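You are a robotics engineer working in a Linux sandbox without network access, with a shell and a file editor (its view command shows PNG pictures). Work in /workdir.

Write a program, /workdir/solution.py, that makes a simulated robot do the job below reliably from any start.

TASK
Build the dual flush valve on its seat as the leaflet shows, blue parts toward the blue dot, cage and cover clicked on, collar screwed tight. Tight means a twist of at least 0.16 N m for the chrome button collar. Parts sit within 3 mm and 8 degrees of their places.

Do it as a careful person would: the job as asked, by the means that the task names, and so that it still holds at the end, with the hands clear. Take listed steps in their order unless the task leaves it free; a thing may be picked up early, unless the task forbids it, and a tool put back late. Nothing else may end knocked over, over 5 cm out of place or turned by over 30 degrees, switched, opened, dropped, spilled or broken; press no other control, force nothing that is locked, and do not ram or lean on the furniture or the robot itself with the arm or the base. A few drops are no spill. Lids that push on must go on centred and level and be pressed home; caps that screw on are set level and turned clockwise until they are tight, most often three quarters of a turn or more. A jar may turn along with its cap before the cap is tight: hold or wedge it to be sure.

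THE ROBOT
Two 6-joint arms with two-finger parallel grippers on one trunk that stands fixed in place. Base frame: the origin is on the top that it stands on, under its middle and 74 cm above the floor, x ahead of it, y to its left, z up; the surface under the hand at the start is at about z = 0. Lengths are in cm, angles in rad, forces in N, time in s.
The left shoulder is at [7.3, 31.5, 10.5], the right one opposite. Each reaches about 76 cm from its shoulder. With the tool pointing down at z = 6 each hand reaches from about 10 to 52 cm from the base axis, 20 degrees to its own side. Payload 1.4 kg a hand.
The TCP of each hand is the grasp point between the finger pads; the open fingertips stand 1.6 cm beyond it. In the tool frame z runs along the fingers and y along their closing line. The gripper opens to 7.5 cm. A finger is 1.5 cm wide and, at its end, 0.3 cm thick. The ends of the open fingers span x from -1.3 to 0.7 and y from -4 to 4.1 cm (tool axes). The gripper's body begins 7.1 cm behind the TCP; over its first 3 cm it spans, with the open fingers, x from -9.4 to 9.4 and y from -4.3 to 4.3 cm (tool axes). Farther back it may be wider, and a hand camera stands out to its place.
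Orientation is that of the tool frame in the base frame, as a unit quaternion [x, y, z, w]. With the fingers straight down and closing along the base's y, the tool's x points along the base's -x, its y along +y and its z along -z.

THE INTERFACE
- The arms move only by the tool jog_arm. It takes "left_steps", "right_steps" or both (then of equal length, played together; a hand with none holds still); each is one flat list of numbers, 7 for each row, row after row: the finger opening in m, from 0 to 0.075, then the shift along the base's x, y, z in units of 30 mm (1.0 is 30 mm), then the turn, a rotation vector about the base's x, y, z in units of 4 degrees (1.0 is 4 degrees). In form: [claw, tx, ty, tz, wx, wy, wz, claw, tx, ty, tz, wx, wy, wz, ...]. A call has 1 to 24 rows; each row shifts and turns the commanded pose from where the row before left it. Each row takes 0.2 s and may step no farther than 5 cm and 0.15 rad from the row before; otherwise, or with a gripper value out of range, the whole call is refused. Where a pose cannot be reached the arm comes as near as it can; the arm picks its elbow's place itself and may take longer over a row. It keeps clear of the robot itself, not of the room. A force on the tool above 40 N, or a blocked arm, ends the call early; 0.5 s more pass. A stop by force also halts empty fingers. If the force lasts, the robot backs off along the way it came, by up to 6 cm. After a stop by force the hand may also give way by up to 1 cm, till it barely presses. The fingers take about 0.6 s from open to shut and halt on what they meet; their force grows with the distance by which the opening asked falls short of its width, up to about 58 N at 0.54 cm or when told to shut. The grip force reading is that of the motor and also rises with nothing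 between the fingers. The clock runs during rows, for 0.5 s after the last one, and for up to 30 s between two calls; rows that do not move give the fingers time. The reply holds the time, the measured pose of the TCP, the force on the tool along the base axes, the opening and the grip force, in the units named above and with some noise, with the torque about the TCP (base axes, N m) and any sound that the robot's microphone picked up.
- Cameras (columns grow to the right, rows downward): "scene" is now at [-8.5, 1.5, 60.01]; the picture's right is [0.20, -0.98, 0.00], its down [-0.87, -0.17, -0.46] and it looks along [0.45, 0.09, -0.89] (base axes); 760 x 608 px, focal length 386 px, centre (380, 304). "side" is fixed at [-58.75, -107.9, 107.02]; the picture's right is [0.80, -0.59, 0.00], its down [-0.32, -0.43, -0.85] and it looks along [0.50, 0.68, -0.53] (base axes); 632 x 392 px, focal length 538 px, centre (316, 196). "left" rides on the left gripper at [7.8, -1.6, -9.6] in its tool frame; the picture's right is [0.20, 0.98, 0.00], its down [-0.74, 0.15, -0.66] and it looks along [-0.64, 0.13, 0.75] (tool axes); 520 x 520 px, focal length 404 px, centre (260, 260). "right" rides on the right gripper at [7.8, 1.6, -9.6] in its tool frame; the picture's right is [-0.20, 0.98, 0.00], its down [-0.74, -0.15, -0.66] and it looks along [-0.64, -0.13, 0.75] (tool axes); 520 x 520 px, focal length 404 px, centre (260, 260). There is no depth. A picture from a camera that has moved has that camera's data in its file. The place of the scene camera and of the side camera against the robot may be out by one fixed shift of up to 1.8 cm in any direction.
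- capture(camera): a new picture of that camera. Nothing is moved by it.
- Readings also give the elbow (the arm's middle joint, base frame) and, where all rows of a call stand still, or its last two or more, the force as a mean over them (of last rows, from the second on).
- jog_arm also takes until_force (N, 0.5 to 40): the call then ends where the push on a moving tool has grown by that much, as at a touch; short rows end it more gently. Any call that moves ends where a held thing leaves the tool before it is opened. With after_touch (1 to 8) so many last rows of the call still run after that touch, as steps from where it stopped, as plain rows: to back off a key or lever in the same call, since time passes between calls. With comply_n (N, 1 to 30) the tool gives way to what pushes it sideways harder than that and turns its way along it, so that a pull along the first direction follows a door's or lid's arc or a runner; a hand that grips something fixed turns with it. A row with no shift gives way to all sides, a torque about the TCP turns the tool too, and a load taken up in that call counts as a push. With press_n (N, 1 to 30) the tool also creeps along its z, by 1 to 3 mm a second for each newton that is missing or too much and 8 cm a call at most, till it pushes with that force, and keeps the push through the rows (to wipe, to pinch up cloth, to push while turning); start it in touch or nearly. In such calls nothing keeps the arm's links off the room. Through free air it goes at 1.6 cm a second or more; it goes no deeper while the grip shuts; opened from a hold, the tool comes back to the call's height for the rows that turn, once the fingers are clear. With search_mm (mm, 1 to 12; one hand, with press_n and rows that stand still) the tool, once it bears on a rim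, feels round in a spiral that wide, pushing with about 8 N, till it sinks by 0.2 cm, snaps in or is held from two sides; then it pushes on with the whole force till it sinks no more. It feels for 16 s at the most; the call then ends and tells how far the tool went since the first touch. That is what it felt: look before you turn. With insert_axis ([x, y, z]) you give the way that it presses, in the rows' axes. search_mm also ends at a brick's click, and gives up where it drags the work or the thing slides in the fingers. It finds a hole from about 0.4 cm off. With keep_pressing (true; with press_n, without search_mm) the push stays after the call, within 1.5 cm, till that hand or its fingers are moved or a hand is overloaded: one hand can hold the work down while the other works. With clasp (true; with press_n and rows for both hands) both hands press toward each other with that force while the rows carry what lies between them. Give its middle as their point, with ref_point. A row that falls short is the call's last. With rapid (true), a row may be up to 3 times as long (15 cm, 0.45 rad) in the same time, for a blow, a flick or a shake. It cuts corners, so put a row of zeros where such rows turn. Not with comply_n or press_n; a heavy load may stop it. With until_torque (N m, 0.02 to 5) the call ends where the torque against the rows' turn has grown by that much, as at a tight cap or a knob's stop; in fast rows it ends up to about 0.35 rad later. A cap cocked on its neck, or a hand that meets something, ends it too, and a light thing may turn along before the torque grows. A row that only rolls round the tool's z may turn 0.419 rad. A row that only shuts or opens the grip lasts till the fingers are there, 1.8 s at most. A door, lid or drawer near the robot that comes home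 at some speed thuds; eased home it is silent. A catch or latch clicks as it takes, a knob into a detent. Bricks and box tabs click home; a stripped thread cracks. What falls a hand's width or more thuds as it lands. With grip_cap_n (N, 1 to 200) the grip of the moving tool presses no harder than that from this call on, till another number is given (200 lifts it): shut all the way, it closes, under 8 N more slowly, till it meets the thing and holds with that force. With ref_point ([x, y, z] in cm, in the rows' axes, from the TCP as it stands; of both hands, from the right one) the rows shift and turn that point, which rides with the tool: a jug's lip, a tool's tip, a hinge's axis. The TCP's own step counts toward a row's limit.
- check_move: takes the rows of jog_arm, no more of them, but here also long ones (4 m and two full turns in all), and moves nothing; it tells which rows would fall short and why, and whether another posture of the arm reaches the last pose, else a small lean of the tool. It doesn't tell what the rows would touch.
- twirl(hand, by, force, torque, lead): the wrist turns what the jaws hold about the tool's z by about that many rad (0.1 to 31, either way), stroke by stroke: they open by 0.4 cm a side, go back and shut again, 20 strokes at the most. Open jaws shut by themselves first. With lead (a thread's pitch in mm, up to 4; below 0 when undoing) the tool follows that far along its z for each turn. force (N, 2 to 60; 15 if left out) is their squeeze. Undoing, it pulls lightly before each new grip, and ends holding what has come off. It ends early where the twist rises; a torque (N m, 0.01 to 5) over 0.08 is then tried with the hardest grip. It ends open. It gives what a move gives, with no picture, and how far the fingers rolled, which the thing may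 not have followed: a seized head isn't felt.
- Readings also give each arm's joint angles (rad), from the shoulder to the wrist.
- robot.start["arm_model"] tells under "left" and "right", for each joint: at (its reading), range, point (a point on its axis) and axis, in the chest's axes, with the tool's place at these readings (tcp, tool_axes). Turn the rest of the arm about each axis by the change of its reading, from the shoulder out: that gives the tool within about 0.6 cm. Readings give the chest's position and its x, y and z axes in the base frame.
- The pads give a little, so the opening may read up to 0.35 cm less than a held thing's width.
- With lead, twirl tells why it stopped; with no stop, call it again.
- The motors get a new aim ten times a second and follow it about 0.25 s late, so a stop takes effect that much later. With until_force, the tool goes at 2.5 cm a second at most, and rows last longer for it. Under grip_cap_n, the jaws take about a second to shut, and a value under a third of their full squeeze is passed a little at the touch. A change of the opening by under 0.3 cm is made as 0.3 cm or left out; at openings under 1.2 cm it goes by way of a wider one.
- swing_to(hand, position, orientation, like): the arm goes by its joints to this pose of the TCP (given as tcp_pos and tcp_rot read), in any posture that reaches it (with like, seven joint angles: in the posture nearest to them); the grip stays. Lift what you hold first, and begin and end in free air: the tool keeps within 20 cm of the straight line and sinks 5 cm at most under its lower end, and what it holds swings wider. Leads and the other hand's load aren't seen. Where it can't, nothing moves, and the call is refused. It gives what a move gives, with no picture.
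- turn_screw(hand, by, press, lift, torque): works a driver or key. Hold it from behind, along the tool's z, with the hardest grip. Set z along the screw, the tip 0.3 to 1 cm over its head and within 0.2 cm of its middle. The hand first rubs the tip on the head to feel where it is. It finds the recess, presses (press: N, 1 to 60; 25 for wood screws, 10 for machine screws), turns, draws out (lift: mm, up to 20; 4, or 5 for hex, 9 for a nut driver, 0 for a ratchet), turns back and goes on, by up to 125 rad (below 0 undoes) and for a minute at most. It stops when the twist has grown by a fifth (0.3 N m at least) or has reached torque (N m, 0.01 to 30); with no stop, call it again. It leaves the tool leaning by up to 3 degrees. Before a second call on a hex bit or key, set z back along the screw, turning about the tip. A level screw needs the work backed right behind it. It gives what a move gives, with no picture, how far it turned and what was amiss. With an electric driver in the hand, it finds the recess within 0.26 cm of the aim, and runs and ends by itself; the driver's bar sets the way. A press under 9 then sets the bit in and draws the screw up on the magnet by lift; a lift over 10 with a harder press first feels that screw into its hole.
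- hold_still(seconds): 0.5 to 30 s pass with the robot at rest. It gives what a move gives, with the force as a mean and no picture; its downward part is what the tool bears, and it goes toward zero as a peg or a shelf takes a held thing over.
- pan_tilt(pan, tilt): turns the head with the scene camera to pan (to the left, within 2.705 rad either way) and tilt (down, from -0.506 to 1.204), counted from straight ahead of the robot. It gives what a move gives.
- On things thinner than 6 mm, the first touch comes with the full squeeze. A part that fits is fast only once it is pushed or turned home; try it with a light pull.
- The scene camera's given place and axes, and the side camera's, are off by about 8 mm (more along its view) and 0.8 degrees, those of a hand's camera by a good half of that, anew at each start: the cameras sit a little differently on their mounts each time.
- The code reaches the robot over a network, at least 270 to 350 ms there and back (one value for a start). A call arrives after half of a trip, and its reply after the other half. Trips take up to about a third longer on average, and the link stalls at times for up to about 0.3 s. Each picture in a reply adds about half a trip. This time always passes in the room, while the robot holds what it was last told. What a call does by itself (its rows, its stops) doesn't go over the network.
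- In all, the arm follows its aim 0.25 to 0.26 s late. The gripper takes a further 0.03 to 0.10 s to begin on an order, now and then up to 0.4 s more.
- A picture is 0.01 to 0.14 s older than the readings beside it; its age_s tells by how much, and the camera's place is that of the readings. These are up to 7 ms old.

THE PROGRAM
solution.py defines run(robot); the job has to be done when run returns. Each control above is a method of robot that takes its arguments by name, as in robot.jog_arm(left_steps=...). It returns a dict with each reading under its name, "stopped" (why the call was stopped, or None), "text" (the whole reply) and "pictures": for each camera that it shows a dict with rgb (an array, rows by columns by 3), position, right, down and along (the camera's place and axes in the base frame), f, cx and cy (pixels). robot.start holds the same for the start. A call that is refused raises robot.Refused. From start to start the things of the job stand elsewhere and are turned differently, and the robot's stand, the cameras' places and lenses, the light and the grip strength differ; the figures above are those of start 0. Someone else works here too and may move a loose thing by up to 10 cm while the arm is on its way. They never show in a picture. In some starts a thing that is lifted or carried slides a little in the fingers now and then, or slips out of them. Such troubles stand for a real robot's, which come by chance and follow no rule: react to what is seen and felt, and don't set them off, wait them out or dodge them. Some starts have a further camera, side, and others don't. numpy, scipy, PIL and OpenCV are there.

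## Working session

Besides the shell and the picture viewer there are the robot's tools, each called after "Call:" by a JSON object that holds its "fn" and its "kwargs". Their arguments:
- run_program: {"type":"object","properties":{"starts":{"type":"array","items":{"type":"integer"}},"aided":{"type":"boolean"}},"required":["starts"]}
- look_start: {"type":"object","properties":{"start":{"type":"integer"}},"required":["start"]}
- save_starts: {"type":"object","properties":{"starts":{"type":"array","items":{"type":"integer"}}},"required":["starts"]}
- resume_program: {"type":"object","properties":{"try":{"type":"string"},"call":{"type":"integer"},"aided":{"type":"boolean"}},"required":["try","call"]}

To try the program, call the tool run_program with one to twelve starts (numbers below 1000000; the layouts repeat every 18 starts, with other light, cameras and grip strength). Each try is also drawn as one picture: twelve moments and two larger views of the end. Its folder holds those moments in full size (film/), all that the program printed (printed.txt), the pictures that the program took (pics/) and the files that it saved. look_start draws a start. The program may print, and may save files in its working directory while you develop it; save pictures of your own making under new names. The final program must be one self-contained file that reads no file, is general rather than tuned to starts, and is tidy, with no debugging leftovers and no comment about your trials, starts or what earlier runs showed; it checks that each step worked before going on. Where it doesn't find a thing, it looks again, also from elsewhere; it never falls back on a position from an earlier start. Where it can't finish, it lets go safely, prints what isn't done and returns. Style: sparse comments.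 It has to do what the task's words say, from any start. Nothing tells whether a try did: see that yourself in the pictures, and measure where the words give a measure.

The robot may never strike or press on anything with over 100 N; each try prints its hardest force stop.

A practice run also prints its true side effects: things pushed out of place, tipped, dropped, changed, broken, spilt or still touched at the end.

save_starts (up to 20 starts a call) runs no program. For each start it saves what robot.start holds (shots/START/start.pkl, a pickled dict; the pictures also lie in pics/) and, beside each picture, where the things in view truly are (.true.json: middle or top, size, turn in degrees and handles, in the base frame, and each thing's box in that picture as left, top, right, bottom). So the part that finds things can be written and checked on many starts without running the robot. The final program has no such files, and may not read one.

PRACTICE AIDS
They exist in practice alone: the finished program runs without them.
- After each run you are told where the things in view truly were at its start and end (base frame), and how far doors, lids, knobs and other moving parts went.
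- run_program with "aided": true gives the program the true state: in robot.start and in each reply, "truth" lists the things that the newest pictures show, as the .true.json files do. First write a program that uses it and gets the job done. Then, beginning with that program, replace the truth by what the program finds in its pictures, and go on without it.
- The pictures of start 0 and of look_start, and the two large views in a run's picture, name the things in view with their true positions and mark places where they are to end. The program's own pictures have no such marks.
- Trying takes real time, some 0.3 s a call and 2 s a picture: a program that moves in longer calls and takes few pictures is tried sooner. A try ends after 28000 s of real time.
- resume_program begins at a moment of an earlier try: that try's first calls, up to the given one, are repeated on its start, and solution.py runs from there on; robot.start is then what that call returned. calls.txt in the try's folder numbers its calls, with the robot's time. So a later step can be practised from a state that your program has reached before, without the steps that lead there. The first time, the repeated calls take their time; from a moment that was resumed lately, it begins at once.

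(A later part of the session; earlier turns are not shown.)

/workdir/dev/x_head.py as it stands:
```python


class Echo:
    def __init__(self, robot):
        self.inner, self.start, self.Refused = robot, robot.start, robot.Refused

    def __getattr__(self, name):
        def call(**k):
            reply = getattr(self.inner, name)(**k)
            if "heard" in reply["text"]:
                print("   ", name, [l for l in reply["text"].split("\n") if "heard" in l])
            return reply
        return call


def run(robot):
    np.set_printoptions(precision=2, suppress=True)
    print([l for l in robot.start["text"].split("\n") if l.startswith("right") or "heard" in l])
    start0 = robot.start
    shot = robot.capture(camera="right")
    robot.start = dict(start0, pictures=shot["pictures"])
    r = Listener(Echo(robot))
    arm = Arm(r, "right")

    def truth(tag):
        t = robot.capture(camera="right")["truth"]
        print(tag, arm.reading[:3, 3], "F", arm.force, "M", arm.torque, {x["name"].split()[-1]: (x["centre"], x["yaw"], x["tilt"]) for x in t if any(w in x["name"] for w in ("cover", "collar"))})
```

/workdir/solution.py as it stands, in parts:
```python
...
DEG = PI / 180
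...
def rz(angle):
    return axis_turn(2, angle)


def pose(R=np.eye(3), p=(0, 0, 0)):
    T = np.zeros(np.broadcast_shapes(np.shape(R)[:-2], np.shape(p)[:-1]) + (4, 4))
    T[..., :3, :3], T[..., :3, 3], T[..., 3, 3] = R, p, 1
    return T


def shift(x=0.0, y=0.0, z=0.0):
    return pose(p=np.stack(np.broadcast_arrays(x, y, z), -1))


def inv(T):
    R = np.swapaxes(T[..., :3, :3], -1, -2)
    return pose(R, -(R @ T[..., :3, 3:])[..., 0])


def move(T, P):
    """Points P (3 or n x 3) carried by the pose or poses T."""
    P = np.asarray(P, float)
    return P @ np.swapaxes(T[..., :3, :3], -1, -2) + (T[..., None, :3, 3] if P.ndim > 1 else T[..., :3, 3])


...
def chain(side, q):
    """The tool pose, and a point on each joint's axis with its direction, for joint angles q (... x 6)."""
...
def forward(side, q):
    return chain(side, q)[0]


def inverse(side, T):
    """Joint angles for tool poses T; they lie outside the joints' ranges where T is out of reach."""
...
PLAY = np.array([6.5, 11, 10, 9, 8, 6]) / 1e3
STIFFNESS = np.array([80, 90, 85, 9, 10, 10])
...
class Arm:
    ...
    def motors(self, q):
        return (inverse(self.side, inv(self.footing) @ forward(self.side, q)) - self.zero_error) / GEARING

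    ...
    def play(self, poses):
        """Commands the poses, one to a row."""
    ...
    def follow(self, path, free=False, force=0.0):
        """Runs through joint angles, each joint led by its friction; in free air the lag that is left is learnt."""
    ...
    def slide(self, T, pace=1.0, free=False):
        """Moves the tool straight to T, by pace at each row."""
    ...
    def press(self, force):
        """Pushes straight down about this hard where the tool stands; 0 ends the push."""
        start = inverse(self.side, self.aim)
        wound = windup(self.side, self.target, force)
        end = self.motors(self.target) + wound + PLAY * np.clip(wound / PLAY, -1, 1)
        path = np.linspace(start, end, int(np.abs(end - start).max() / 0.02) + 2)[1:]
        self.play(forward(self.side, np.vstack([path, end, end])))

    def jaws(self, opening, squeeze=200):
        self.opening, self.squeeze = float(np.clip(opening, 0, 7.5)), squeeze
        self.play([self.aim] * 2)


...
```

```bash
cd /workdir && sed -n 50,84p runs/051_start51/log.txt | cut -c1-170; echo; head -20 runs/026_start0/log.txt | cut -c1-170; echo;  head -16 runs/028_start0/log.txt | cut -c1-170; echo; sed -n 60,76p runs/030_start0/log.txt | cut -c1-170; echo; head -10 runs/031_start0/log.txt | cut -c1-170
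```

```text
[585]   pressed {'force': 37} [-5.1 4.2 -11.4mm 1.6 2.0 -0.3deg] F [ 2.3  -2.37 28.93] M [-0.06 -0.12 -0.02] w 5.57
[586]   pressed {'force': 42} [-6.0 6.7 -19.0mm 2.9 3.4 -0.0deg] F [ 2.92 -3.46 28.66] M [-0.07 -0.21  0.05] w 5.59
[594]   pressed {'force': 8} [-0.3 0.5 -1.5mm 0.1 0.3 0.0deg] F [ 0.09 -0.9   8.31] M [ 0.   -0.08  0.04] w 5.57
[595]   pressed {'force': 14} [-1.6 1.6 -2.8mm 0.4 0.7 -0.1deg] F [-0.56  0.56 12.91] M [-0.05 -0.11  0.  ] w 5.57
[596]   pressed {'force': 20} [-2.5 1.9 -4.0mm 0.6 0.9 -0.2deg] F [ 0.36 -0.96 17.89] M [-0.04 -0.14  0.02] w 5.57
[597]   pressed {'force': 26} [-3.7 3.1 -9.0mm 1.4 1.6 -0.2deg] F [ 0.33 -0.95 20.31] M [-0.13 -0.16  0.04] w 5.57
[598]   pressed {'force': 32} [-5.3 4.4 -10.5mm 1.8 2.2 -0.2deg] F [ 0.72 -2.47 25.59] M [-0.03 -0.17 -0.01] w 5.57
[599]   pressed {'force': 37} [-5.3 4.5 -11.9mm 2.0 2.4 -0.3deg] F [ 1.56 -1.75 27.49] M [-0.01 -0.14 -0.05] w 5.57
[600]   pressed {'force': 42} [-5.9 4.6 -12.6mm 2.0 2.5 -0.4deg] F [ 2.09 -2.97 31.22] M [ 0.02 -0.18 -0.04] w 5.57
[603] TROUBLE the cage does not click on
[610]   pressed {'force': 8} [-0.1 0.8 -1.2mm 0.1 0.4 0.1deg] F [ 0.6  -1.17 10.54] M [ 0.03 -0.02 -0.02] w 5.57
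[611]   pressed {'force': 14} [-1.0 1.8 -2.7mm 0.4 0.7 0.0deg] F [-0.63 -0.03 13.32] M [-0.06 -0.05 -0.01] w 5.57
[612]   pressed {'force': 20} [-2.3 2.1 -3.6mm 0.6 1.0 -0.1deg] F [ 0.35  0.01 17.65] M [-0.03 -0.06  0.  ] w 5.57
[613]   pressed {'force': 26} [-3.4 2.9 -9.1mm 1.3 1.8 -0.1deg] F [ 1.01 -1.02 20.77] M [-0.07 -0.1  -0.02] w 5.57
[614]   pressed {'force': 32} [-4.1 3.2 -9.4mm 1.4 1.9 -0.2deg] F [ 1.53 -1.88 25.91] M [-0.04 -0.02 -0.01] w 5.57
[615]   pressed {'force': 37} [-4.5 4.0 -12.2mm 1.9 2.4 -0.3deg] F [ 3.18 -3.64 26.78] M [-0.02 -0.1  -0.05] w 5.57
[616]   pressed {'force': 42} [-5.0 3.8 -13.1mm 1.9 2.5 -0.4deg] F [ 3.86 -3.71 32.12] M [ 0.   -0.16 -0.06] w 5.57
[624]   pressed {'force': 8} [-1.2 -0.1 -1.8mm 0.2 0.4 -0.1deg] F [-1.08 -0.78  7.52] M [ 0.07 -0.14  0.03] w 5.59
[625]   pressed {'force': 14} [-2.0 1.1 -3.1mm 0.6 0.8 -0.2deg] F [-1.56 -1.95 12.72] M [ 0.15 -0.29  0.09] w 5.59
[626]   pressed {'force': 20} [-3.0 1.7 -4.0mm 0.8 0.9 -0.3deg] F [-0.95 -2.27 18.54] M [ 0.17 -0.28  0.07] w 5.59
[627]   pressed {'force': 26} [-4.1 2.3 -9.0mm 1.5 1.7 -0.2deg] F [-1.47 -2.24 20.43] M [ 0.11 -0.3   0.11] w 5.59
[628]   pressed {'force': 32} [-4.5 2.8 -9.8mm 1.7 1.9 -0.3deg] F [ 0.39 -3.53 25.5 ] M [ 0.07 -0.17  0.04] w 5.59
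[629]   pressed {'force': 37} [-8.1 6.0 -24.2mm 3.5 4.2 -0.3deg] F [ 3.33 -5.89 23.65] M [-0.08 -0.2   0.01] w 5.62
[630]   pressed {'force': 42} [-8.7 6.1 -25.1mm 3.6 4.3 -0.4deg] F [ 2.11 -5.09 27.02] M [-0.1  -0.27  0.05] w 5.62
[633] TROUBLE the cage does not click on
[640]   pressed {'force': 8} [-0.0 1.2 -1.4mm 0.1 0.5 0.1deg] F [-0.03 -0.41  7.56] M [ 0.   -0.03  0.02] w 5.59
[641]   pressed {'force': 14} [-1.1 2.2 -2.8mm 0.5 0.7 0.1deg] F [-0.48 -0.35 12.85] M [-0.03 -0.07  0.04] w 5.59
[642]   pressed {'force': 20} [-2.3 2.6 -3.4mm 0.5 1.0 0.0deg] F [ 0.06 -1.14 17.95] M [-0.05 -0.16 -0.02] w 5.59
[643]   pressed {'force': 26} [-3.5 3.5 -8.9mm 1.3 1.8 -0.1deg] F [ 0.98 -1.36 21.23] M [-0.07 -0.17 -0.03] w 5.59
[644]    REPLY None ['heard: snap', 'stops so far: 1, the hardest at 40 N']
[644]   pressed {'force': 32} [-4.2 4.1 -13.3mm 1.9 2.3 -0.1deg] F [ 0.7  -2.23 24.55] M [-0.05 -0.18  0.13] w 5.66
[647] ===== blue button 742s
[647] plan blue button left cost 0.7+1.2 tilt 20 tcp z 3.22 at [40.13 41.16  0.  ]  []
[649] inspect blue button score 0.74 edges 0.74 119 moved [-1.4 7.5 5.1mm 0.7 -0.0 0.9deg] z 0.51
[652]   reach {'crept': array([0., 0., 0.])} [-0.1 -1.0 0.2mm -0.0 -0.0 -0.0deg] F [-0.5  0.4 -0.3] M [-0.04  0.01 -0.09] w 4.2

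[407] range -75.0 59.99999999999999
[408]    REPLY None ['heard: pop']
[408] turn 15.0 lag [0.6 1.1 0.2mm 0.3 0.7 0.5deg] F [ 0.3 -1.1 -0.4] M [-0.05 -0.09  0.02] None
[409]    REPLY None ['heard: snap']
[409] turn 30.0 lag [0.6 0.6 0.1mm 0.6 0.6 0.2deg] F [-3.7 -2.  -3.1] M [ 0.26 -0.49  0.04] None
[410] turn 45.0 lag [0.6 0.3 -0.2mm 0.4 0.3 -0.1deg] F [-2.7 -0.8 -2.3] M [ 0.13 -0.35  0.03] None
[411]    REPLY None ['heard: pop, pop']
[411] turn 60.0 lag [1.1 1.2 -0.0mm -0.1 1.0 0.1deg] F [-1.8 -0.2  0.1] M [ 0.1  -0.64  0.04] None
[412] turn 75.0 lag [0.7 1.6 -0.4mm 0.2 1.1 0.7deg] F [-1.5  0.8  0.6] M [-0.05 -0.06  0.05] None
[414] held collar own 0.55/211 0.59/94 base 0.52/137 0.52/67 grip [0.1 0.3 0.1mm -0.7 0.2 0.4deg] local [0.7 3.5 -0.5mm -1.0 -0.2 0.4deg]
[414]   hover collar [-0.2 -0.1 5.6mm 0.1 0.9 0.0deg]
[416]    REPLY None ['heard: snap']
[418]   back {} [1.2 -1.5 1.5mm 0.4 0.0 -0.1deg] F [-1.   1.8 -1.9] M [-0.04 -0.02  0.03] w 6.77 
[420] turn 90.0 lag [-0.6 2.4 1.6mm 0.1 0.0 0.9deg] F [ 0.2 -0.7  2.9] M [ 0.11 -0.06  0.09] None
[421] turn 105.0 lag [-0.3 2.2 1.3mm 0.2 0.1 0.8deg] F [ 1.1 -1.8  3.2] M [ 0.05 -0.13  0.11] None
[422] turn 120.0 lag [0.1 2.1 1.0mm 0.0 -0.1 0.5deg] F [ 0.7 -1.3  2.2] M [-0.04 -0.09  0.06] None
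[423] turn 135.0 lag [0.3 2.3 1.0mm -0.1 -0.1 0.4deg] F [ 0.4 -1.   2.7] M [-0.05 -0.11  0.06] None
[424] turn 150.0 lag [1.7 0.9 1.1mm 0.3 0.2 0.5deg] F [-1.7  0.7  0.8] M [-0.02 -0.21  0.1 ] None
[425] turn 165.0 lag [1.2 1.5 0.8mm -0.1 -0.1 0.4deg] F [-3.7  0.3  0.7] M [-0.02 -0.13  0.07] None
[426] turn 180.0 lag [1.1 1.7 0.5mm -0.4 -0.1 0.2deg] F [-1.4 -0.3  2.1] M [ 0.03 -0.18  0.06] None

[407]   start {}  F [-0.71  0.37 -3.57] M [-0.04 -0.02  0.03] w 5.57 
[408]    REPLY stopped in row 4 (left hand): the force on the tool changed by as much as was asked; the commanded pose now lies on the row's line, as far along as the too
[408]   touch {'felt': True}  F [-0.2  0.1  0.7] M [ 0.01  0.   -0.02] w 5.57 ["stopped in row 4 (left hand): the force on the tool changed by as much as was asked; the c
[409]   press {} [-1.2 1.3 -1.7mm 0.5 0.5 -0.0deg] F [-0.19 -1.13 12.39] M [ 0.1  -0.07 -0.02] w 5.57 
[410]   turn {'st': False} [0.6 0.0 0.0mm -0.3 0.1 0.1deg] F [-1.5 -0.3  9.8] M [ 0.18 -0.24  0.05] w 5.57 
[411]   turn {'st': False} [0.8 0.1 -0.1mm -0.2 -0.0 -0.3deg] F [-2.4 -1.   8.9] M [ 0.09 -0.39  0.06] w 5.57 
[412]   turn {'st': False} [0.2 -0.1 -0.1mm -0.2 0.4 -0.6deg] F [-3.6 -1.8  9.6] M [ 0.13 -0.46  0.06] w 5.57 
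[413]   turn {'st': False} [0.2 -0.1 -0.2mm -0.4 0.3 0.1deg] F [-2.2 -1.3  9.5] M [ 0.   -0.2   0.05] w 5.58 
[414]   eased {} [0.4 -1.1 1.0mm -0.6 -0.1 -0.6deg] F [-2.16 -1.82 -0.29] M [ 0.09 -0.41  0.05] w 5.57 
[415]   wrench {'F': array([1., 0., 0.])} [0.8 -1.2 1.0mm -0.5 -0.2 -0.5deg] F [-3.55 -1.19 -0.96] M [ 0.04 -0.34  0.  ] w 5.58 
[416]   wrench {'F': array([2., 0., 0.])} [1.1 -1.3 0.9mm -0.5 -0.3 -0.4deg] F [-6.19  0.19 -1.77] M [ 0.04 -0.42 -0.02] w 5.57 
[417]   wrench {'F': array([3., 0., 0.])} [1.5 -1.2 0.9mm -0.5 -0.3 -0.5deg] F [-7.06 -0.68 -1.93] M [ 0.03 -0.3  -0.01] w 5.58 
[418]    REPLY None ['heard: pop']
[418]   wrench {'F': array([4., 0., 0.])} [2.3 -0.8 1.3mm -0.5 -0.4 -0.2deg] F [-5.03 -0.16 -1.38] M [-0.02  0.38 -0.09] w 5.58 ['heard: pop']
[419]   wrench {'F': array([0., 0., 0.])} [0.5 -0.8 1.2mm -0.6 0.2 -0.2deg] F [ 0.37 -0.69  0.07] M [-0.03 -0.01  0.03] w 5.58 
[420]   wrench {'F': array([  0,   0, -10])} [0.2 -0.0 -0.1mm -0.1 0.3 -0.4deg] F [-0.04 -0.99 11.16] M [-0.04 -0.29  0.01] w 5.58 

[499]   turn {'turned': 1056} [2.7 2.6 -1.0mm -0.3 -0.2 -0.2deg] F [ 0.4 -1.7  4.3] M [ 0.13 -0.06  0.06] w 5.63 
[500]    REPLY stopped in row 13 (left hand): the torque grew by the amount asked; the commanded pose is now the measured one ['stopped in row 13 (left hand): the torque 
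[500]   turn {'turned': 1072} [3.3 1.6 -1.1mm -0.7 -0.4 -0.4deg] F [-0.5  0.   0.6] M [ 0.08 -0.01  0.01] w 5.65 ['stopped in row 13 (left hand): the torque grew by the a
[501]   hard {}  F [-0.55  0.09  0.39] M [ 0.07 -0.03 -0.01] w 5.62 
[521]   twist {'twist': 0.1} [-2.1 -0.7 -1.4mm -0.1 0.7 -0.4deg] F [-0.1   0.22 10.84] M [ 0.04 -0.09  0.13] w 5.62 
[522]   twist {'twist': 0.2} [-2.2 -1.2 -1.3mm -0.0 0.7 -0.7deg] F [ 0.42  0.97 11.22] M [ 0.03 -0.04  0.14] w 5.62 
[523]   twist {'twist': 0.3} [-2.2 -1.2 -1.5mm 0.2 0.6 -1.0deg] F [ 0.96  1.78 11.27] M [-0.08  0.06  0.19] w 5.62 
[524]   twist {'twist': 0.4} [-2.1 -1.3 -1.5mm 0.4 0.5 -1.8deg] F [ 1.74  0.37 12.52] M [-0.18  0.08  0.19] w 5.62 
[525]   twist {'twist': 0.5} [-2.1 -1.4 -1.6mm 0.6 0.5 -2.9deg] F [ 1.91  1.24 12.77] M [-0.35  0.09  0.17] w 5.62 
[526]   twist {'twist': 0.6} [-2.2 -1.3 -1.7mm 0.8 0.6 -3.9deg] F [ 0.87  2.33 10.88] M [-0.42 -0.06  0.22] w 5.62 
[527]   twist {'twist': 0.8} [-2.3 -1.4 -1.9mm 1.4 0.9 -5.9deg] F [1.27 2.22 9.87] M [-0.45 -0.06  0.24] w 5.6 
[528]   twist {'twist': 1.0} [-2.6 -1.6 -2.2mm 2.0 1.0 -8.6deg] F [1.86 3.24 9.98] M [-0.54 -0.06  0.23] w 5.62 
[529]    REPLY None ['heard: pop']
[529]   twist {'twist': 1.3} [-3.2 -1.8 -2.9mm 3.1 1.3 -13.4deg] F [ 1.5   2.43 11.5 ] M [-0.53 -0.11  0.32] w 5.62 ['heard: pop']
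[530]   eased {} [-1.3 -1.0 -1.5mm 3.1 0.7 -13.0deg] F [ 0.01  0.08 -0.09] M [-0.12 -0.01  0.01] w 5.62 
[530] end 283s

[503]    REPLY None ['heard: pop']
[504]    REPLY None ['heard: snap']
[506]   turn {'by': np.float64(-3.5), 'mz': 0.17, 'grip': 33.5} [-1.1 0.2 -1.3mm -0.4 0.3 0.3deg] F [ 0.93 -3.07 10.1 ] M [0.29 0.04 0.12] w 5.62 
[510]   turn {'by': np.float64(-6.5), 'mz': 0.19, 'grip': 33.5} [-1.2 -0.1 -1.4mm -0.5 0.1 1.2deg] F [ 0.62 -2.34  9.55] M [0.13 0.02 0.2 ] w 5.62 
[514]   turn {'by': np.float64(-10.7), 'mz': 0.24, 'grip': 33.9} [-1.1 -0.4 -1.3mm -0.4 0.3 1.1deg] F [ 0.68 -2.3   9.25] M [ 0.19 -0.01  0.24] w 5.62 
[518]   turn {'by': np.float64(-14.9), 'mz': 0.3, 'grip': 33.8} [-1.0 -0.4 -1.4mm -0.6 0.4 0.8deg] F [ 0.34 -4.45  9.78] M [ 0.49 -0.01  0.29] w 5.62 
[519]    REPLY None ['heard: pop']
[522]   turn {'by': np.float64(-18.4), 'mz': 0.3, 'grip': 33.5} [-1.1 0.1 -1.5mm -0.9 0.2 1.2deg] F [ 1.11 -3.53  9.16] M [0.26 0.05 0.31] w 5.63 
[526]   turn {'by': np.float64(-19.6), 'mz': 0.66, 'grip': 33.6} [-1.3 -0.5 -1.6mm -1.1 0.3 3.8deg] F [ 0.61 -3.61  9.19] M [0.22 0.12 0.66] w 5.63 
[530]   turn {'by': np.float64(-23.7), 'mz': 0.58, 'grip': 31.2} [0.0 -1.0 -1.6mm -1.4 0.5 3.6deg] F [ 1.2  -3.31  9.02] M [0.24 0.05 0.56] w 5.58 
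```

```bash
cd /workdir && cat > dev/x_b.py <<'E'
    truth("start")
    arm.jaws(0, 30)
    arm.target = arm.q
    base, q0 = arm.aimed, arm.q
    # rock while pressing
    for f in (14, 26, 32):
        arm.press(f)
    truth("pressed")
    centre = np.array([33.3, -3.2, 11.5])
    def wrench(force, torque, side=(0, 0)):
        T, points, axes = chain(arm.side, q0)
        lever = T[:3, 3] - points
        tau = np.cross(axes, lever) @ np.array([side[0], side[1], -force]) / 100 + axes @ np.array(torque)
        wound = tau / STIFFNESS
        end = arm.motors(q0) + wound + PLAY * np.clip(wound / PLAY, -1, 1)
        start = inverse(arm.side, arm.aim)
        path = np.linspace(start, end, int(np.abs(end - start).max() / 0.02) + 2)[1:]
        arm.play(forward(arm.side, np.vstack([path, end, end])))
    for tq in ((0.4, 0, 0), (0, 0.4, 0), (-0.4, 0, 0), (0, -0.4, 0), (0, 0.8, 0), (0.5, 0.8, 0), (-0.5, 0.8, 0), (0, 0.4, 0.25), (0, 0.4, -0.25)):
        wrench(34, tq)
        truth(f"torque {tq}")
        if r.clicks: break
    if not r.clicks:
        for sd in ((4, 0), (0, 4), (-4, 0), (0, -4)):
            wrench(34, (0, 0.3, 0), sd)
            truth(f"side {sd}")
            if r.clicks: break
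    arm.press(0)
    truth("end")
E
cat /tmp/final_070.py dev/x_head.py dev/x_b.py > solution.py
```

```text
(no output)
```

Call:
{"fn": "resume_program", "kwargs": {"try": "runs/071_start146", "call": 459, "aided": true}}

```text
start 146: the program ran to its end; ended at 1279 s after 35 calls; force stops 0; side effects: valve collar is still touched; picture: runs/076_start146/film.png
truly, at the start (base frame, cm): red valve washer middle [21.7, -11.9, 0.5], turned -60.0 degrees; grey lift tube middle [40.4, 26.6, 3.9], turned 131.0 degrees; blue float middle [34.4, 18.3, 2.1], turned -161.0 degrees; green float middle [47.6, -25.3, 1.3], turned -23.0 degrees; blue dotted button middle [25.2, 11.6, 1.1], turned 111.0 degrees; green dotted button middle [47.7, -9.5, 1.1], turned -178.0 degrees; valve cage middle [20.4, -43.2, 3.1], turned 108.0 degrees; grey valve cover middle [44.8, 13.5, 1.2], turned 109.0 degrees; chrome button collar middle [36.2, -19.9, 1.7], turned 6.0 degrees; valve leaflet middle [61.8, -4.5, 13.3], turned -91.0 degrees
truly, at the end (base frame, cm): red valve washer middle [33.3, -3.3, 2.9], turned -61.0 degrees; grey lift tube middle [33.3, -3.2, 6.7], turned 87.0 degrees; blue float middle [33.3, 1.8, 7.5], turned 137.0 degrees; green float middle [33.4, -8.2, 6.7], turned 55.0 degrees; blue push rod middle [33.3, -2.2, 14.2], turned -60.0 degrees; blue dotted button middle [25.2, 11.6, 1.1], turned 111.0 degrees; green push rod middle [33.3, -4.1, 14.2], turned -92.0 degrees; green dotted button middle [47.7, -9.5, 1.1], turned -178.0 degrees; valve cage middle [33.3, -3.2, 7.6], turned -90.0 degrees; grey valve cover middle [33.3, -3.2, 12.6], turned 90.0 degrees; chrome button collar middle [33.3, -3.2, 14.0], turned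 49.0 degrees; valve leaflet middle [61.8, -4.5, 13.3], turned -91.0 degrees
3.2, 12.5], 90.0, 0), 'collar': ([33.3, -3.2, 13.9], 49.0, 0)}
pressed [33.23 -4.67 14.07] F [ 2.06  1.57 27.41] M [ 0.21 -0.11  0.12] {'cover': ([33.3, -3.2, 12.4], 90.0, 0), 'collar': ([33.3, -3.2, 13.8], 49.0, 0)}
torque (0.4, 0, 0) [33.14 -4.58 14.03] F [ 1.16 -0.1  28.85] M [ 0.11 -0.25  0.02] {'cover': ([33.3, -3.2, 12.4], 90.0, 0), 'collar': ([33.3, -3.2, 13.8], 49.0, 0)}
torque (0, 0.4, 0) [33.16 -4.7  14.  ] F [ 2.65  1.91 29.26] M [ 0.11 -0.27  0.06] {'cover': ([33.3, -3.2, 12.4], 90.0, 0), 'collar': ([33.3, -3.2, 13.8], 49.0, 0)}
torque (-0.4, 0, 0) [33.29 -4.8  13.98] F [ 0.07  1.48 29.48] M [ 0.28 -0.17  0.02] {'cover': ([33.3, -3.2, 12.4], 90.0, 0), 'collar': ([33.3, -3.2, 13.8], 49.0, 0)}
torque (0, -0.4, 0) [33.26 -4.7  14.01] F [-1.04 -0.22 28.75] M [ 0.28 -0.09 -0.06] {'cover': ([33.3, -3.2, 12.4], 90.0, 0), 'collar': ([33.3, -3.2, 13.8], 49.0, 0)}
torque (0, 0.8, 0) [33.06 -4.67 13.94] F [ 3.85  2.55 28.17] M [ 0.   -0.37  0.07] {'cover': ([33.3, -3.2, 12.4], 90.0, 0), 'collar': ([33.3, -3.2, 13.8], 49.0, 0)}
torque (0.5, 0.8, 0) [33.   -4.6  13.94] F [ 2.67 -0.39 27.56] M [-0.05 -0.56  0.16] {'cover': ([33.3, -3.2, 12.4], 90.0, 0), 'collar': ([33.3, -3.2, 13.8], 49.0, 0)}
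torque (-0.5, 0.8, 0) [33.09 -4.74 13.89] F [ 3.48  1.69 29.2 ] M [ 0.28 -0.4   0.15] {'cover': ([33.3, -3.2, 12.4], 90.0, 0), 'collar': ([33.3, -3.2, 13.8], 49.0, 0)}
torque (0, 0.4, 0.25) [33.02 -4.61 13.95] F [ 2.27  0.46 28.91] M [ 0.16 -0.37 -0.2 ] {'cover': ([33.3, -3.2, 12.4], 90.0, 0), 'collar': ([33.3, -3.2, 13.8], 49.0, 0)}
torque (0, 0.4, -0.25) [33.22 -4.77 13.94] F [ 0.68  0.45 28.31] M [ 0.17 -0.42  0.22] {'cover': ([33.3, -3.2, 12.4], 90.0, 0), 'collar': ([33.3, -3.2, 13.8], 49.0, 0)}
side (4, 0) [33.35 -4.72 13.95] F [-2.73  0.71 28.93] M [ 0.24 -0.25  0.07] {'cover': ([33.3, -3.2, 12.4], 90.0, 0), 'collar': ([33.3, -3.2, 13.8], 49.0, 0)}
side (0, 4) [32.98 -4.46 13.96] F [ 1.79 -4.61 28.63] M [ 0.22 -0.29  0.09] {'cover': ([33.3, -3.2, 12.4], 90.0, 0), 'collar': ([33.3, -3.2, 13.8], 49.0, 0)}
side (-4, 0) [32.96 -4.66 13.9 ] F [ 5.53  0.13 28.15] M [ 0.23 -0.36  0.05] {'cover': ([33.3, -3.2, 12.4], 90.0, 0), 'collar': ([33.3, -3.2, 13.8], 49.0, 0)}
side (0, -4) [33.31 -4.92 13.89] F [ 1.11  4.71 28.54] M [ 0.28 -0.31  0.05] {'cover': ([33.3, -3.2, 12.4], 90.0, 0), 'collar': ([33.3, -3.2, 13.8], 49.0, 0)}
end [33.47 -4.21 15.  ] F [-1.25 -0.97 -1.42] M [ 0.07 -0.02 -0.01] {'cover': ([33.3, -3.2, 12.6], 90.0, 0), 'collar': ([33.3, -3.2, 14.0], 49.0, 0)}
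```

```bash
cd /workdir && cat > dev/x_c.py <<'E'
    truth("start")
    first = arm.aimed
    for dz in (-2.0, -2.6):
        arm.slide(shift(z=dz) @ first, 0.4)
        arm.jaws(0, 45)
        arm.target = arm.q
        truth(f"low grip {dz} w {arm.width}")
        for f in (14, 26, 32, 37, 0):
            arm.press(f)
            if f in (26, 37, 0): truth(f"press {f}")
        arm.jaws(7.2)
        arm.slide(first, 0.4)
        if r.clicks: return
    axis = pose(p=(33.3 + 0.0, -3.2, 0))
    tip = move(first, (0, 0, 0.9))
    axis = pose(p=(tip[0], tip[1], 0))
    print(tip)
    arm.jaws(0, 14)
    arm.follow(inverse(arm.side, axis @ pose(rz(np.arange(1, 31) * 1.5 * DEG)) @ inv(axis) @ first), force=3)
    truth("loosened")
    arm.jaws(7.2)
    arm.slide(first, 0.4)
    arm.jaws(0, 45)
    arm.target = arm.q
    for f in (14, 26, 32, 37, 0):
        arm.press(f)
        truth(f"press {f}")
E
cat /tmp/final_070.py dev/x_head.py dev/x_c.py > solution.py
```

```text
(no output)
```

Call:
{"fn": "resume_program", "kwargs": {"try": "runs/071_start146", "call": 459, "aided": true}}

```text
start 146: the program ran to its end; ended at 1251 s after 15 calls; force stops 0; side effects: none; picture: runs/077_start146/film.png
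truly, at the start (base frame, cm): red valve washer middle [21.7, -11.9, 0.5], turned -60.0 degrees; grey lift tube middle [40.4, 26.6, 3.9], turned 131.0 degrees; blue float middle [34.4, 18.3, 2.1], turned -161.0 degrees; green float middle [47.6, -25.3, 1.3], turned -23.0 degrees; blue dotted button middle [25.2, 11.6, 1.1], turned 111.0 degrees; green dotted button middle [47.7, -9.5, 1.1], turned -178.0 degrees; valve cage middle [20.4, -43.2, 3.1], turned 108.0 degrees; grey valve cover middle [44.8, 13.5, 1.2], turned 109.0 degrees; chrome button collar middle [36.2, -19.9, 1.7], turned 6.0 degrees; valve leaflet middle [61.8, -4.5, 13.3], turned -91.0 degrees
truly, at the end (base frame, cm): red valve washer middle [33.3, -3.3, 2.9], turned -61.0 degrees; grey lift tube middle [33.3, -3.2, 6.7], turned 87.0 degrees; blue float middle [33.3, 1.8, 7.5], turned 137.0 degrees; green float middle [33.4, -8.2, 6.7], turned 55.0 degrees; blue push rod middle [33.3, -2.2, 14.0], turned -58.0 degrees; blue dotted button middle [25.2, 11.6, 1.1], turned 111.0 degrees; green push rod middle [33.3, -4.2, 14.0], turned -91.0 degrees; green dotted button middle [47.7, -9.5, 1.1], turned -178.0 degrees; valve cage middle [33.3, -3.2, 7.6], turned -90.0 degrees; grey valve cover middle [33.3, -3.2, 12.4], turned 90.0 degrees; chrome button collar middle [33.3, -3.2, 13.8], turned 49.0 degrees; valve leaflet middle [61.8, -4.5, 13.3], turned -91.0 degrees
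['right_tcp_pos: [33.54, -4.28, 15.06]', 'right_tcp_rot: [-0.491, 0.845, 0.101, 0.184]', 'right_wrist_force: [-0.9, -0.3, -1.0]', 'right_mean force: [-0.79, -0.29, -0.69]', 'right_wrist_torque: [0.02, 0.0, -0.01]', 'right_gripper_width: 7.5', 'right_finger_force: 0.0', 'right_joint angles: [0.731, 0.185, 0.0, 1.532, 1.016, 1.45, -0.295]', 'right_elbow: [11.08, -25.4, 36.51]', "right joints allow a turn about the tool's z of: [2.443, -1.745]"]
start [33.54 -4.28 15.06] F [-0.79 -0.29 -0.69] M [ 0.02  0.   -0.01] {'cover': ([33.3, -3.2, 12.5], 90.0, 0), 'collar': ([33.3, -3.2, 13.9], 49.0, 0)}
low grip -2.0 w 5.52 [33.45 -4.38 13.08] F [0.44 0.73 0.51] M [-0.06  0.01 -0.01] {'cover': ([33.3, -3.2, 12.5], 90.0, 0), 'collar': ([33.3, -3.2, 13.9], 49.0, 0)}
    jog_arm ['heard: snap']
press 26 [33.17 -4.74 12.24] F [ 2.18  1.72 22.35] M [0.08 0.14 0.09] {'cover': ([33.3, -3.2, 12.4], 90.0, 0), 'collar': ([33.3, -3.2, 13.8], 49.0, 0)}
press 37 [33.17 -4.86 12.04] F [ 0.65  0.73 31.95] M [ 0.21 -0.19  0.11] {'cover': ([33.3, -3.2, 12.4], 90.0, 0), 'collar': ([33.3, -3.2, 13.8], 49.0, 0)}
press 0 [33.45 -4.32 12.94] F [-1.37 -0.94  0.1 ] M [ 0.06 -0.28  0.  ] {'cover': ([33.3, -3.2, 12.4], 90.0, 0), 'collar': ([33.3, -3.2, 13.8], 49.0, 0)}
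```

```bash
cd /workdir && cat src/j_plan.py | sed -n 1,175p
```

```text
# ---------------------------------------------------------------- planning grasps

LOOK, HOVER, REGRASP, PITCH = 6.0, 0.7, 4.0, 0.2
Step = namedtuple("Step", "arm T G span opening then goal")
HEIGHTS = np.array([0, 0.15, 0.3, 0.45, 0.6, 0.75, 0.9, 1.3, 1.8, 2.5, 3.5, 5, 7])


def opening_for(width):
    return np.minimum(width + 2.2, 7.3)


def hand_balls(side, opening):
    return np.vstack([finger_balls(opening), palm_balls(side, opening)])


def side_grasps(part, tilts, holds, depths):
    """Tool poses in the part's frame whose jaws close across its axis, and what speaks against each."""
    headings = [h for h in np.arange(24 if part.turns else 1) * 15 * DEG if part.pinch(h)[2] < 1.1]
    heading, tilt, hold, depth = combinations(headings, tilts * DEG, holds, depths)
    x, y, stagger = np.array([part.pinch(h) for h in headings])[np.searchsorted(headings, heading)].T
    tips = shift(-0.05 - 0.3 * np.sin(2 * tilt) * (depth < 0.5), 0, depth - 1.72)
    G = tool_pose(np.c_[x, y, hold], heading, tilt) @ tips
    cost = 0.4 * (depth < 0.5) + 2 * (depth < 0.3) + 0.25 * np.array([holds.index(h) for h in hold]) + 3 * stagger
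    return G, cost + 1.5 * (part.across is None) * (np.abs(np.cos(heading)) > 0.7)


def reachable(part, G, widths):
    """Which of the tool poses G the open fingers get to without meeting the part."""
    ok = np.zeros(len(G), bool)
    for width in np.unique(widths):
        k = np.flatnonzero(widths == width)
        for opening, back in ((width + 0.7, 0), (opening_for(width), 1), (opening_for(width), 2.5)):
            balls = carry_balls(G[k] @ shift(z=-back), hand_balls(1, opening))
            room = part.shape.distance(balls[..., :3].reshape(-1, 3)).reshape(balls.shape[:-1]) - balls[..., 3]
            k = k[room.min(1) > 0.05]
        ok[k] = True
    return ok


@lru_cache(maxsize=None)
def grasps(part):
    """Tool poses in the part's frame, what speaks against each, and in which of its rests each can be taken."""
    G, cost = side_grasps(part, np.r_[-175:-30:10, -30:40:5, 45:185:10], part.holds, (0.4, 1.0))
    widths = part.widths(G)
    usable, ok = np.zeros((len(part.rests), len(G)), bool), reachable(part, G, widths)
    for width in np.unique(widths[ok]):
        k = np.flatnonzero(ok & (widths == width))
        hand = np.vstack([finger_balls(width + 0.7), palm_balls(1, width), palm_balls(-1, width)])
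        for i, rest in enumerate(part.rests):
            for spin in part.alike()[::6] if part.turns == 0 else [np.eye(4)]:
                T = rest @ spin @ G[k]
                balls = carry_balls(T, hand)
                above_table = (balls[..., 2] - balls[..., 3]).min(1) > 0.1
                usable[i, k] |= (np.abs(T[:, 2, 1]) < 0.05) & (T[:, 2, 2] < -0.45) & above_table
    k = usable.any(0)
    return G[k], cost[k], usable[:, k]


@lru_cache(maxsize=None)
def spare_grasps(part):
    """Tool poses in the part's frame from all sides and from end to end, what speaks against each, and the widths."""
    depths, length, found = np.array([0.13, 0.4, 1.0]), np.ptp(part.shape.points[:, 2]), []
    for across, hold in [(part.across, hold) for hold in part.holds] + part.rims:
        G, cost = side_grasps(part, np.arange(-180, 180, 10), [hold], depths)
        found.append((G, cost, np.full(len(G), across) if across else part.widths(G)))
    if length < 5:
        heading, roll, depth = combinations(np.arange(24 if part.turns else 1) * 15 * DEG, (1, -1), depths)
        G = pose(rz(heading) @ rx(roll * PI / 2), part.shape.middle) @ shift(-0.05, 0, depth - 1.72)
        found.append((G, 1 + 2 * (depth < 0.3), np.full(len(G), length.round(1))))
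    G, cost, widths = (np.concatenate(a) for a in zip(*found))
    k = reachable(part, G, widths)
    return G[k], cost[k], widths[k]


def strain(q):
    """What speaks against working at joint angles q; infinite where a joint is too near its end."""
    m = margin(q)
    cost = 4 * np.maximum(0.3 - m, 0) + 0.5 * (q[..., 4] - PI / 2) ** 2 + 0.05 * q[..., 5] ** 2
    return np.where(m > 0.11, cost, np.inf)


class Planner(Lookout):
    """Chooses the hand and the grasp for a part, and where to set it down in between if no single grasp will do."""

    def rooms(self, arm, part, q, openings):
        """The room around the arm, but for the part, at joint angles q (m x n x 6) with jaws this wide open (n)."""
        room = np.zeros(q.shape[:2])
        for opening in np.unique(openings):
            room[:, openings == opening] = [self.room(arm, step[openings == opening], opening, [part]) for step in q]
        return room

    def table_costs(self, arm, part, poses, G, exact, openings=None):
        """For each pose of the part (n) and grasp (m), the cost of taking it or setting it down, and the best spin."""
        spins, aslant = part.alike(), 0.45 if exact and (part.across or poses[0, 2, 3] > 5) else 0.12
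        if exact:
            poses = shift(z=np.maximum(0.02 - move(poses, part.shape.points)[..., 2].min(1), 0)) @ poses
        T = poses[:, None, None] @ spins[None, :, None] @ G
        cost = np.full(T.shape[:3], np.inf)
        k = np.nonzero((np.abs(T[..., 2, 1]) < (aslant if openings is None else 0.55)) & (T[..., 2, 2] < -0.43))
        T = T[k]
        q = inverse(arm.side, np.array([T, T @ shift(z=-LOOK), shift(z=3) @ T, T @ shift(z=-2.5)][:4 if exact else 2]))
        c = strain(q).max(0) + (np.arccos(-T[:, 2, 2].clip(-1, 1)) / 0.8) ** 2 + 5 * np.abs(T[:, 2, 1])
        c += 0.06 * np.maximum(np.linalg.norm(T[:, :2, 3] - (6, -30 * arm.side), axis=1) - 45, 0)
        ok = np.flatnonzero(c < np.inf)
        if exact and len(ok):
            openings = opening_for(part.widths(G)) if openings is None else openings
            room = self.rooms(arm, part, q[:, ok], openings[k[2][ok]]).min(0)
            c[ok] += np.where(room > 0.08, 2 * np.maximum(0.6 - room, 0), np.inf)
        cost[k] = c
        return cost.min(1), spins[cost.argmin(1)]

    def release_costs(self, arm, part, T, least):
        """For tool poses T at the part's home (n), what speaks against letting go at each of HEIGHTS (m x n)."""
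        heights = HEIGHTS[HEIGHTS < part.clear]
        q, widths = inverse(arm.side, shift(z=heights)[:, None] @ T), part.widths(inv(part.home()) @ T)
        room = self.rooms(arm, part, q, widths + 0.7)
        if part.beside():
            room = np.minimum(room, self.rooms(arm, part, q, widths)) + 0.1
        room = np.minimum.accumulate(room[::-1])[::-1]
        allowed = (room > least) & (heights <= (0 if part.firm else part.entry - 0.25))[:, None]
        return np.where(allowed, 2 * np.maximum(0.4 - room, 0) + 4 * heights[:, None] / (part.entry + 0.5), np.inf)

    def release_height(self, arm, home):
        """How high above home the held part must be let go for the fingers to keep clear of the valve."""
        for least in (0.1, 0.0, -0.15):
            costs = self.release_costs(arm, arm.held, (home @ inv(arm.grip))[None], least)[:, 0]
            if costs.min() < np.inf:
                return HEIGHTS[costs.argmin()]
        raise Trouble(f"the {arm.held.name} sits badly in the fingers")

    def goal_costs(self, arm, part, G, push):
        """For each grasp, the cost of fitting the part, and its best spin."""
        spins = part.spins
        T = (part.home() @ spins[:, None] @ G).reshape(-1, 4, 4)
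        q = inverse(arm.side, shift(z=np.linspace(0, max(part.clear + HOVER, 3), 4))[:, None] @ T)
        lean = np.arccos(-T[:, 2, 2].clip(-1, 1))
        cost = strain(q).max(0) + ((lean - 0.15) / 0.42) ** 2 + 3 * np.maximum(T[:, 2, 0], 0)
        cost += 3 * (lean > 0.68)
        cost[(lean > 0.95) | ~may_press(arm.side, q[0], push)] = np.inf
        ok = np.flatnonzero(cost < np.inf)
        if len(ok):
            cost[ok] += self.release_costs(arm, part, T[ok], 0.1).min(0)
        cost = cost.reshape(len(spins), -1)
        strokes = 12 / np.maximum(np.isfinite(cost).sum(0), 1) * (part.name == "collar")
        askew = 6 * part.beside() * (np.abs(G[:, 0, 1] * G[:, 1, 1]) > 0.3)
        return cost.min(0) + strokes + askew, spins[cost.argmin(0)]

    def take_costs(self, part, G, own, openings=None):
        """For each arm and grasp, the cost of taking the part where it is, and its best spin."""
        costs = [self.table_costs(arm, part, part.T[None], G, True, openings) for arm in self.arms]
        takes, spins = (np.array(a)[:, 0] for a in zip(*costs))
        return takes + own + self.dislike(part, spins, G), spins

    def fit_costs(self, part, G, push):
        """For each arm and grasp, the cost of fitting the part, and its best spin."""
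        return [np.array(a) for a in zip(*(self.goal_costs(arm, part, G, push) for arm in self.arms))]

    def free_spots(self, part, count):
        """Places on the table with room around them, spread out."""
        x, y = combinations(np.arange(12, 47, 2.0), np.arange(-46, 47, 2.0))
        spots = np.c_[x, y + self.seat.T[1, 3], 0 * x]
        room = np.linalg.norm(spots[:, None, :2] - [(0, 0), (6, 30), (6, -30)], axis=2).min(1) - 12
        for thing in self.standing(part):
            distance = thing.shape.distance(move(inv(thing.T), spots + 0.3 * UP))
            room = np.minimum(room, distance - 5 * (thing is self.leaflet))
        room[np.linalg.norm(spots[:, None, :2] - [(6, 30), (6, -30)], axis=2).min(1) > 47] = 0
        chosen = []
        while len(chosen) < count and room.max() > part.shape.radius + 1:
            chosen.append(spots[np.minimum(room, part.shape.radius + 8).argmax()])
            room[np.linalg.norm(spots - chosen[-1], axis=1) < 9] = 0
        return chosen

    def stops(self, part, count=14):
        """Poses on the table at which the part may be set down, with the index of each one's rest."""
        poses = [(pose(rz(yaw), spot) @ rest, i)
```

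```bash
cd /workdir && cat src/h_world.py; cat dev/sub.py; cat dev/build.py
```

```text
# ---------------------------------------------------------------- keeping clear

POST = np.vstack([beads((0, 0, -1), (0, 0, 3), 5.5, 2), beads((0, 0, 7), (-14, 0, 45), 3.0, 10),
                  beads((-14, 0, 50), (-9, 0, 59), 7.0, 2)])
POSTURES = np.array([(0.0, 1.2, 1.4), (-0.25, 1.5, 1.2), (-0.9, 2.1, 1.0)])


def base_balls(side):
    return np.vstack([beads((6, -30 * side, 1), (6, -30 * side, 9), 4.6, 3),
                      beads((6, -37 * side, -3), (6, -23 * side, -3), 4.6, 6)])


def guard_balls(side):
    """The room around an arm's foot that the robot keeps its hands out of."""
    return np.vstack([beads((6, -30 * side, 1), (6, -30 * side, 10.3), 6.9, 4),
                      beads((6, -37.7 * side, 3), (6, -22.3 * side, 3), 4.7, 7)])


def ball_gaps(balls, others):
    """The least distance from each set of balls (... x n x 4) to the others."""
    a, b = balls[..., :3], others[:, :3]
    d = np.sqrt(np.maximum((a * a).sum(-1)[..., None] + (b * b).sum(-1) - 2 * a @ b.T, 0))
    return (d - balls[..., 3:] - others[:, 3]).min((-1, -2))


def robot_balls(arm, q, width=None):
    """Balls that fill the arm, the gripper's body and, more roughly, the fingers."""
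    width = arm.width if width is None else width
    fingers = [beads((x, s * (width / 2 + 0.5), z), (-1, s * (width / 2 + 0.8), -4), 1.1, 4)
               for s in (-1, 1) for x, z in ((0, 0.8), (-5, -4))]
    hand = carry_balls(forward(arm.side, q), np.vstack([palm_balls(arm.side, width)] + fingers))
    return np.concatenate([arm_balls(arm.side, q), hand], -2)


class World:
    """The arms and the things on the table, and the room between them."""

    def __init__(self, robot, things):
        self.robot, self.things = Listener(robot), things
        self.arms = [Arm(self.robot, name) for name in SIDE]

    def other(self, arm):
        return self.arms[arm is self.arms[0]]

    def standing(self, *but):
        held = [arm.held for arm in self.arms]
        return [t for t in self.things if t.T is not None and t not in but and t not in held]

    def gaps(self, balls, but=()):
        """The least distance from each set of balls to the table and to the things on it."""
        flat = balls.reshape(-1, 4)
        d = flat[:, 2] - flat[:, 3]
        for thing in self.standing(*but):
            reach = thing.shape.radius + thing.doubt + 2.5 + flat[:, 3]
            k = np.flatnonzero(((flat[:, :3] - thing.middle()) ** 2).sum(1) < reach ** 2)
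            if len(k):
                local = move(inv(thing.T), flat[k, :3])
                d[k] = np.minimum(d[k], thing.shape.distance(local) - flat[k, 3] - thing.doubt)
        return d.reshape(balls.shape[:-1]).min(-1)

    def room(self, arm, q, width, but=(), other=False):
        """How much room the arm has at joint angles q (n x 6); its bulky parts count as larger than they are."""
        bulk = robot_balls(arm, q, width)
        fingers = carry_balls(forward(arm.side, q), finger_balls(width))
        room = self.gaps(np.concatenate([bulk[:, 2:-16] + [0, 0, 0, 0.4], fingers], 1), but)
        room = np.minimum(room, ball_gaps(bulk, np.vstack([POST, guard_balls(-arm.side)])) - 1.0)
        room = np.minimum(room, ball_gaps(bulk[:, 14:], guard_balls(arm.side)))
        upper = bulk[:, None, :7, :3] - bulk[:, 19:, None, :3]
        room = np.minimum(room, (np.linalg.norm(upper, axis=-1) - bulk[:, 19:, None, 3]).min((1, 2)) - 5.0)
        if other:
            other = self.other(arm)
            room = np.minimum(room, ball_gaps(bulk, robot_balls(other, other.q)) - 3.0)
        return room

    def back_off(self, arm, least=0.0):
        """Raises the empty hand till its fingers have room, however they open or shut."""
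        heights = least + np.arange(0, 9, 0.4)
        fingers = np.vstack([finger_balls(width) for width in np.linspace(0, 7.5, 9)])
        height = heights[np.minimum(self.gaps(carry_balls(shift(z=heights) @ arm.aimed, fingers)), 1.2).argmax()]
        if height > 0:
            arm.rise(height)

    def route(self, arm, goal, detours=150, high=9.0):
        """Corners of a way in joint angles to goal that keeps clear, and high between its ends, or None."""
        start, load = arm.target, None
        width = arm.width if arm.held else arm.opening
        if arm.held:
            points = arm.held.shape.points
            points = move(arm.grip, points[::len(points) // 50 + 1])
            load = np.c_[points, np.full(len(points), 0.2)]

        def survey(q):
            T = forward(arm.side, q)
            room = np.minimum(self.room(arm, q, width, other=True), 30 * margin(q))
            if load is not None:
                balls = carry_balls(T, load)
                room = np.minimum(room, np.minimum(self.gaps(balls), ball_gaps(balls, POST)))
            return T[:, :3, 3], room

        ends, end_room = survey(np.array([start, goal]))
        known = {}

        def clear(a, b):
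            key = a.tobytes() + b.tobytes()
            if key not in known:
                at, room = survey(np.linspace(a, b, int(np.abs(b - a).max() / 0.05) + 3))
                away = at[:, None] - ends
                need = np.minimum((end_room - 0.15 + 0.2 * np.linalg.norm(away, axis=2)).min(1), 1.5)
                floor = (ends[:, 2] - 1 + 0.4 * np.maximum(np.linalg.norm(away[..., :2], axis=2) - 4, 0)).min(1)
                known[key] = (room >= need).all() and (at[:, 2] >= np.minimum(floor, high + 1.6)).all()
            return known[key]

        def lifted(q):
            return [q] + [q + share * np.r_[0, posture - q[1:4], 0, 0]
                          for posture in POSTURES for share in (0.3, 0.6, 1)]

        def length(way):
            return sum(np.abs(b - a).max() + 0.3 * norm(b - a) + 0.3 for a, b in zip(way, way[1:]))

        ways = [[start] + [q for q in (a, b) if q is not start and q is not goal] + [goal]
                for a in lifted(start) for b in lifted(goal)]
        random = np.random.default_rng(0)
        for _ in range(detours):
            middle = start + random.random() * (goal - start) + random.normal(0, 0.35, 6) - [0, 0.3, 0.1, 0.1, 0, 0]
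            if margin(middle) > 0.1:
                ways += [[start, middle, goal], [start, lifted(start)[1], middle, lifted(goal)[1], goal]]
        for way in sorted(ways, key=length):
            if all(clear(a, b) for a, b in zip(way, way[1:])):
                return way[1:]
        return self.route(arm, goal, detours, 0.0) if high and detours else None

    def go(self, arm, goal, meet=False):
        """Takes the arm to the joint angles goal; the other one makes way if need be, unless they are to meet."""
        alone, together = (self.room(arm, goal[None], arm.opening, other=other)[0] for other in (False, True))
        way = self.route(arm, goal, 0) if together > min(1.5, alone) - 1e-6 else None
        if way is None:
            if not meet:
                self.park(self.other(arm))
            way = self.route(arm, goal)
        if way is None:
            raise Trouble(f"no clear way for the {arm.name} arm")
        arm.swing(way)

    def park(self, arm, heading=100):
        goal = np.r_[-heading * DEG, POSTURES[0], PI / 2, 0]
        if np.abs(goal - arm.target).max() > 0.05:
            way = self.route(arm, goal)
            if way is None:
                raise Trouble(f"no clear way to park the {arm.name} arm")
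            arm.swing(way)
import glob
def _p(p): return glob.glob(f'/workdir/src/{p}_*.py')[0] if len(p)==1 else '/workdir/'+p
def sub(p,a,b):
    p=_p(p); s=open(p).read(); assert s.count(a)==1,(p,s.count(a),a); open(p,'w').write(s.replace(a,b))
def between(p,a,b,new):
    p=_p(p); s=open(p).read(); i=s.index(a); j=s.index(b,i) if b else len(s); open(p,'w').write(s[:i]+new+s[j:])
"""build.py [final] [RESUME=run,call] [STOP=part] [EXTRA=file]"""
import glob,sys,re
src=''.join(open(f).read().rstrip('\n')+'\n\n\n' for f in sorted(glob.glob('/workdir/src/*.py'))).rstrip('\n')+'\n'
a=dict(x.split('=') for x in sys.argv[1:] if '=' in x)
if 'final' in sys.argv:
    src=''.join(l for l in src.splitlines(True) if not l.strip().startswith('note('))
else:
    d=open('/workdir/dev/debug.py').read()
    if 'RESUME' in a: r,c=a['RESUME'].split(','); d=d.replace('RESUME = None',f'RESUME = ("{r}", {c})')
    if 'STOP' in a: d=d.replace('STOP = None',f'STOP = "{a["STOP"]}"')
    if 'FORGET' in a: d=d.replace('FORGET = None',f'FORGET = "{a["FORGET"]}"')
    src+=d
    if 'EXTRA' in a: src+='\n'+open(a['EXTRA']).read()
open('/workdir/solution.py','w').write(src); compile(src,'s','exec'); print(len(src.splitlines()),'lines')
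```

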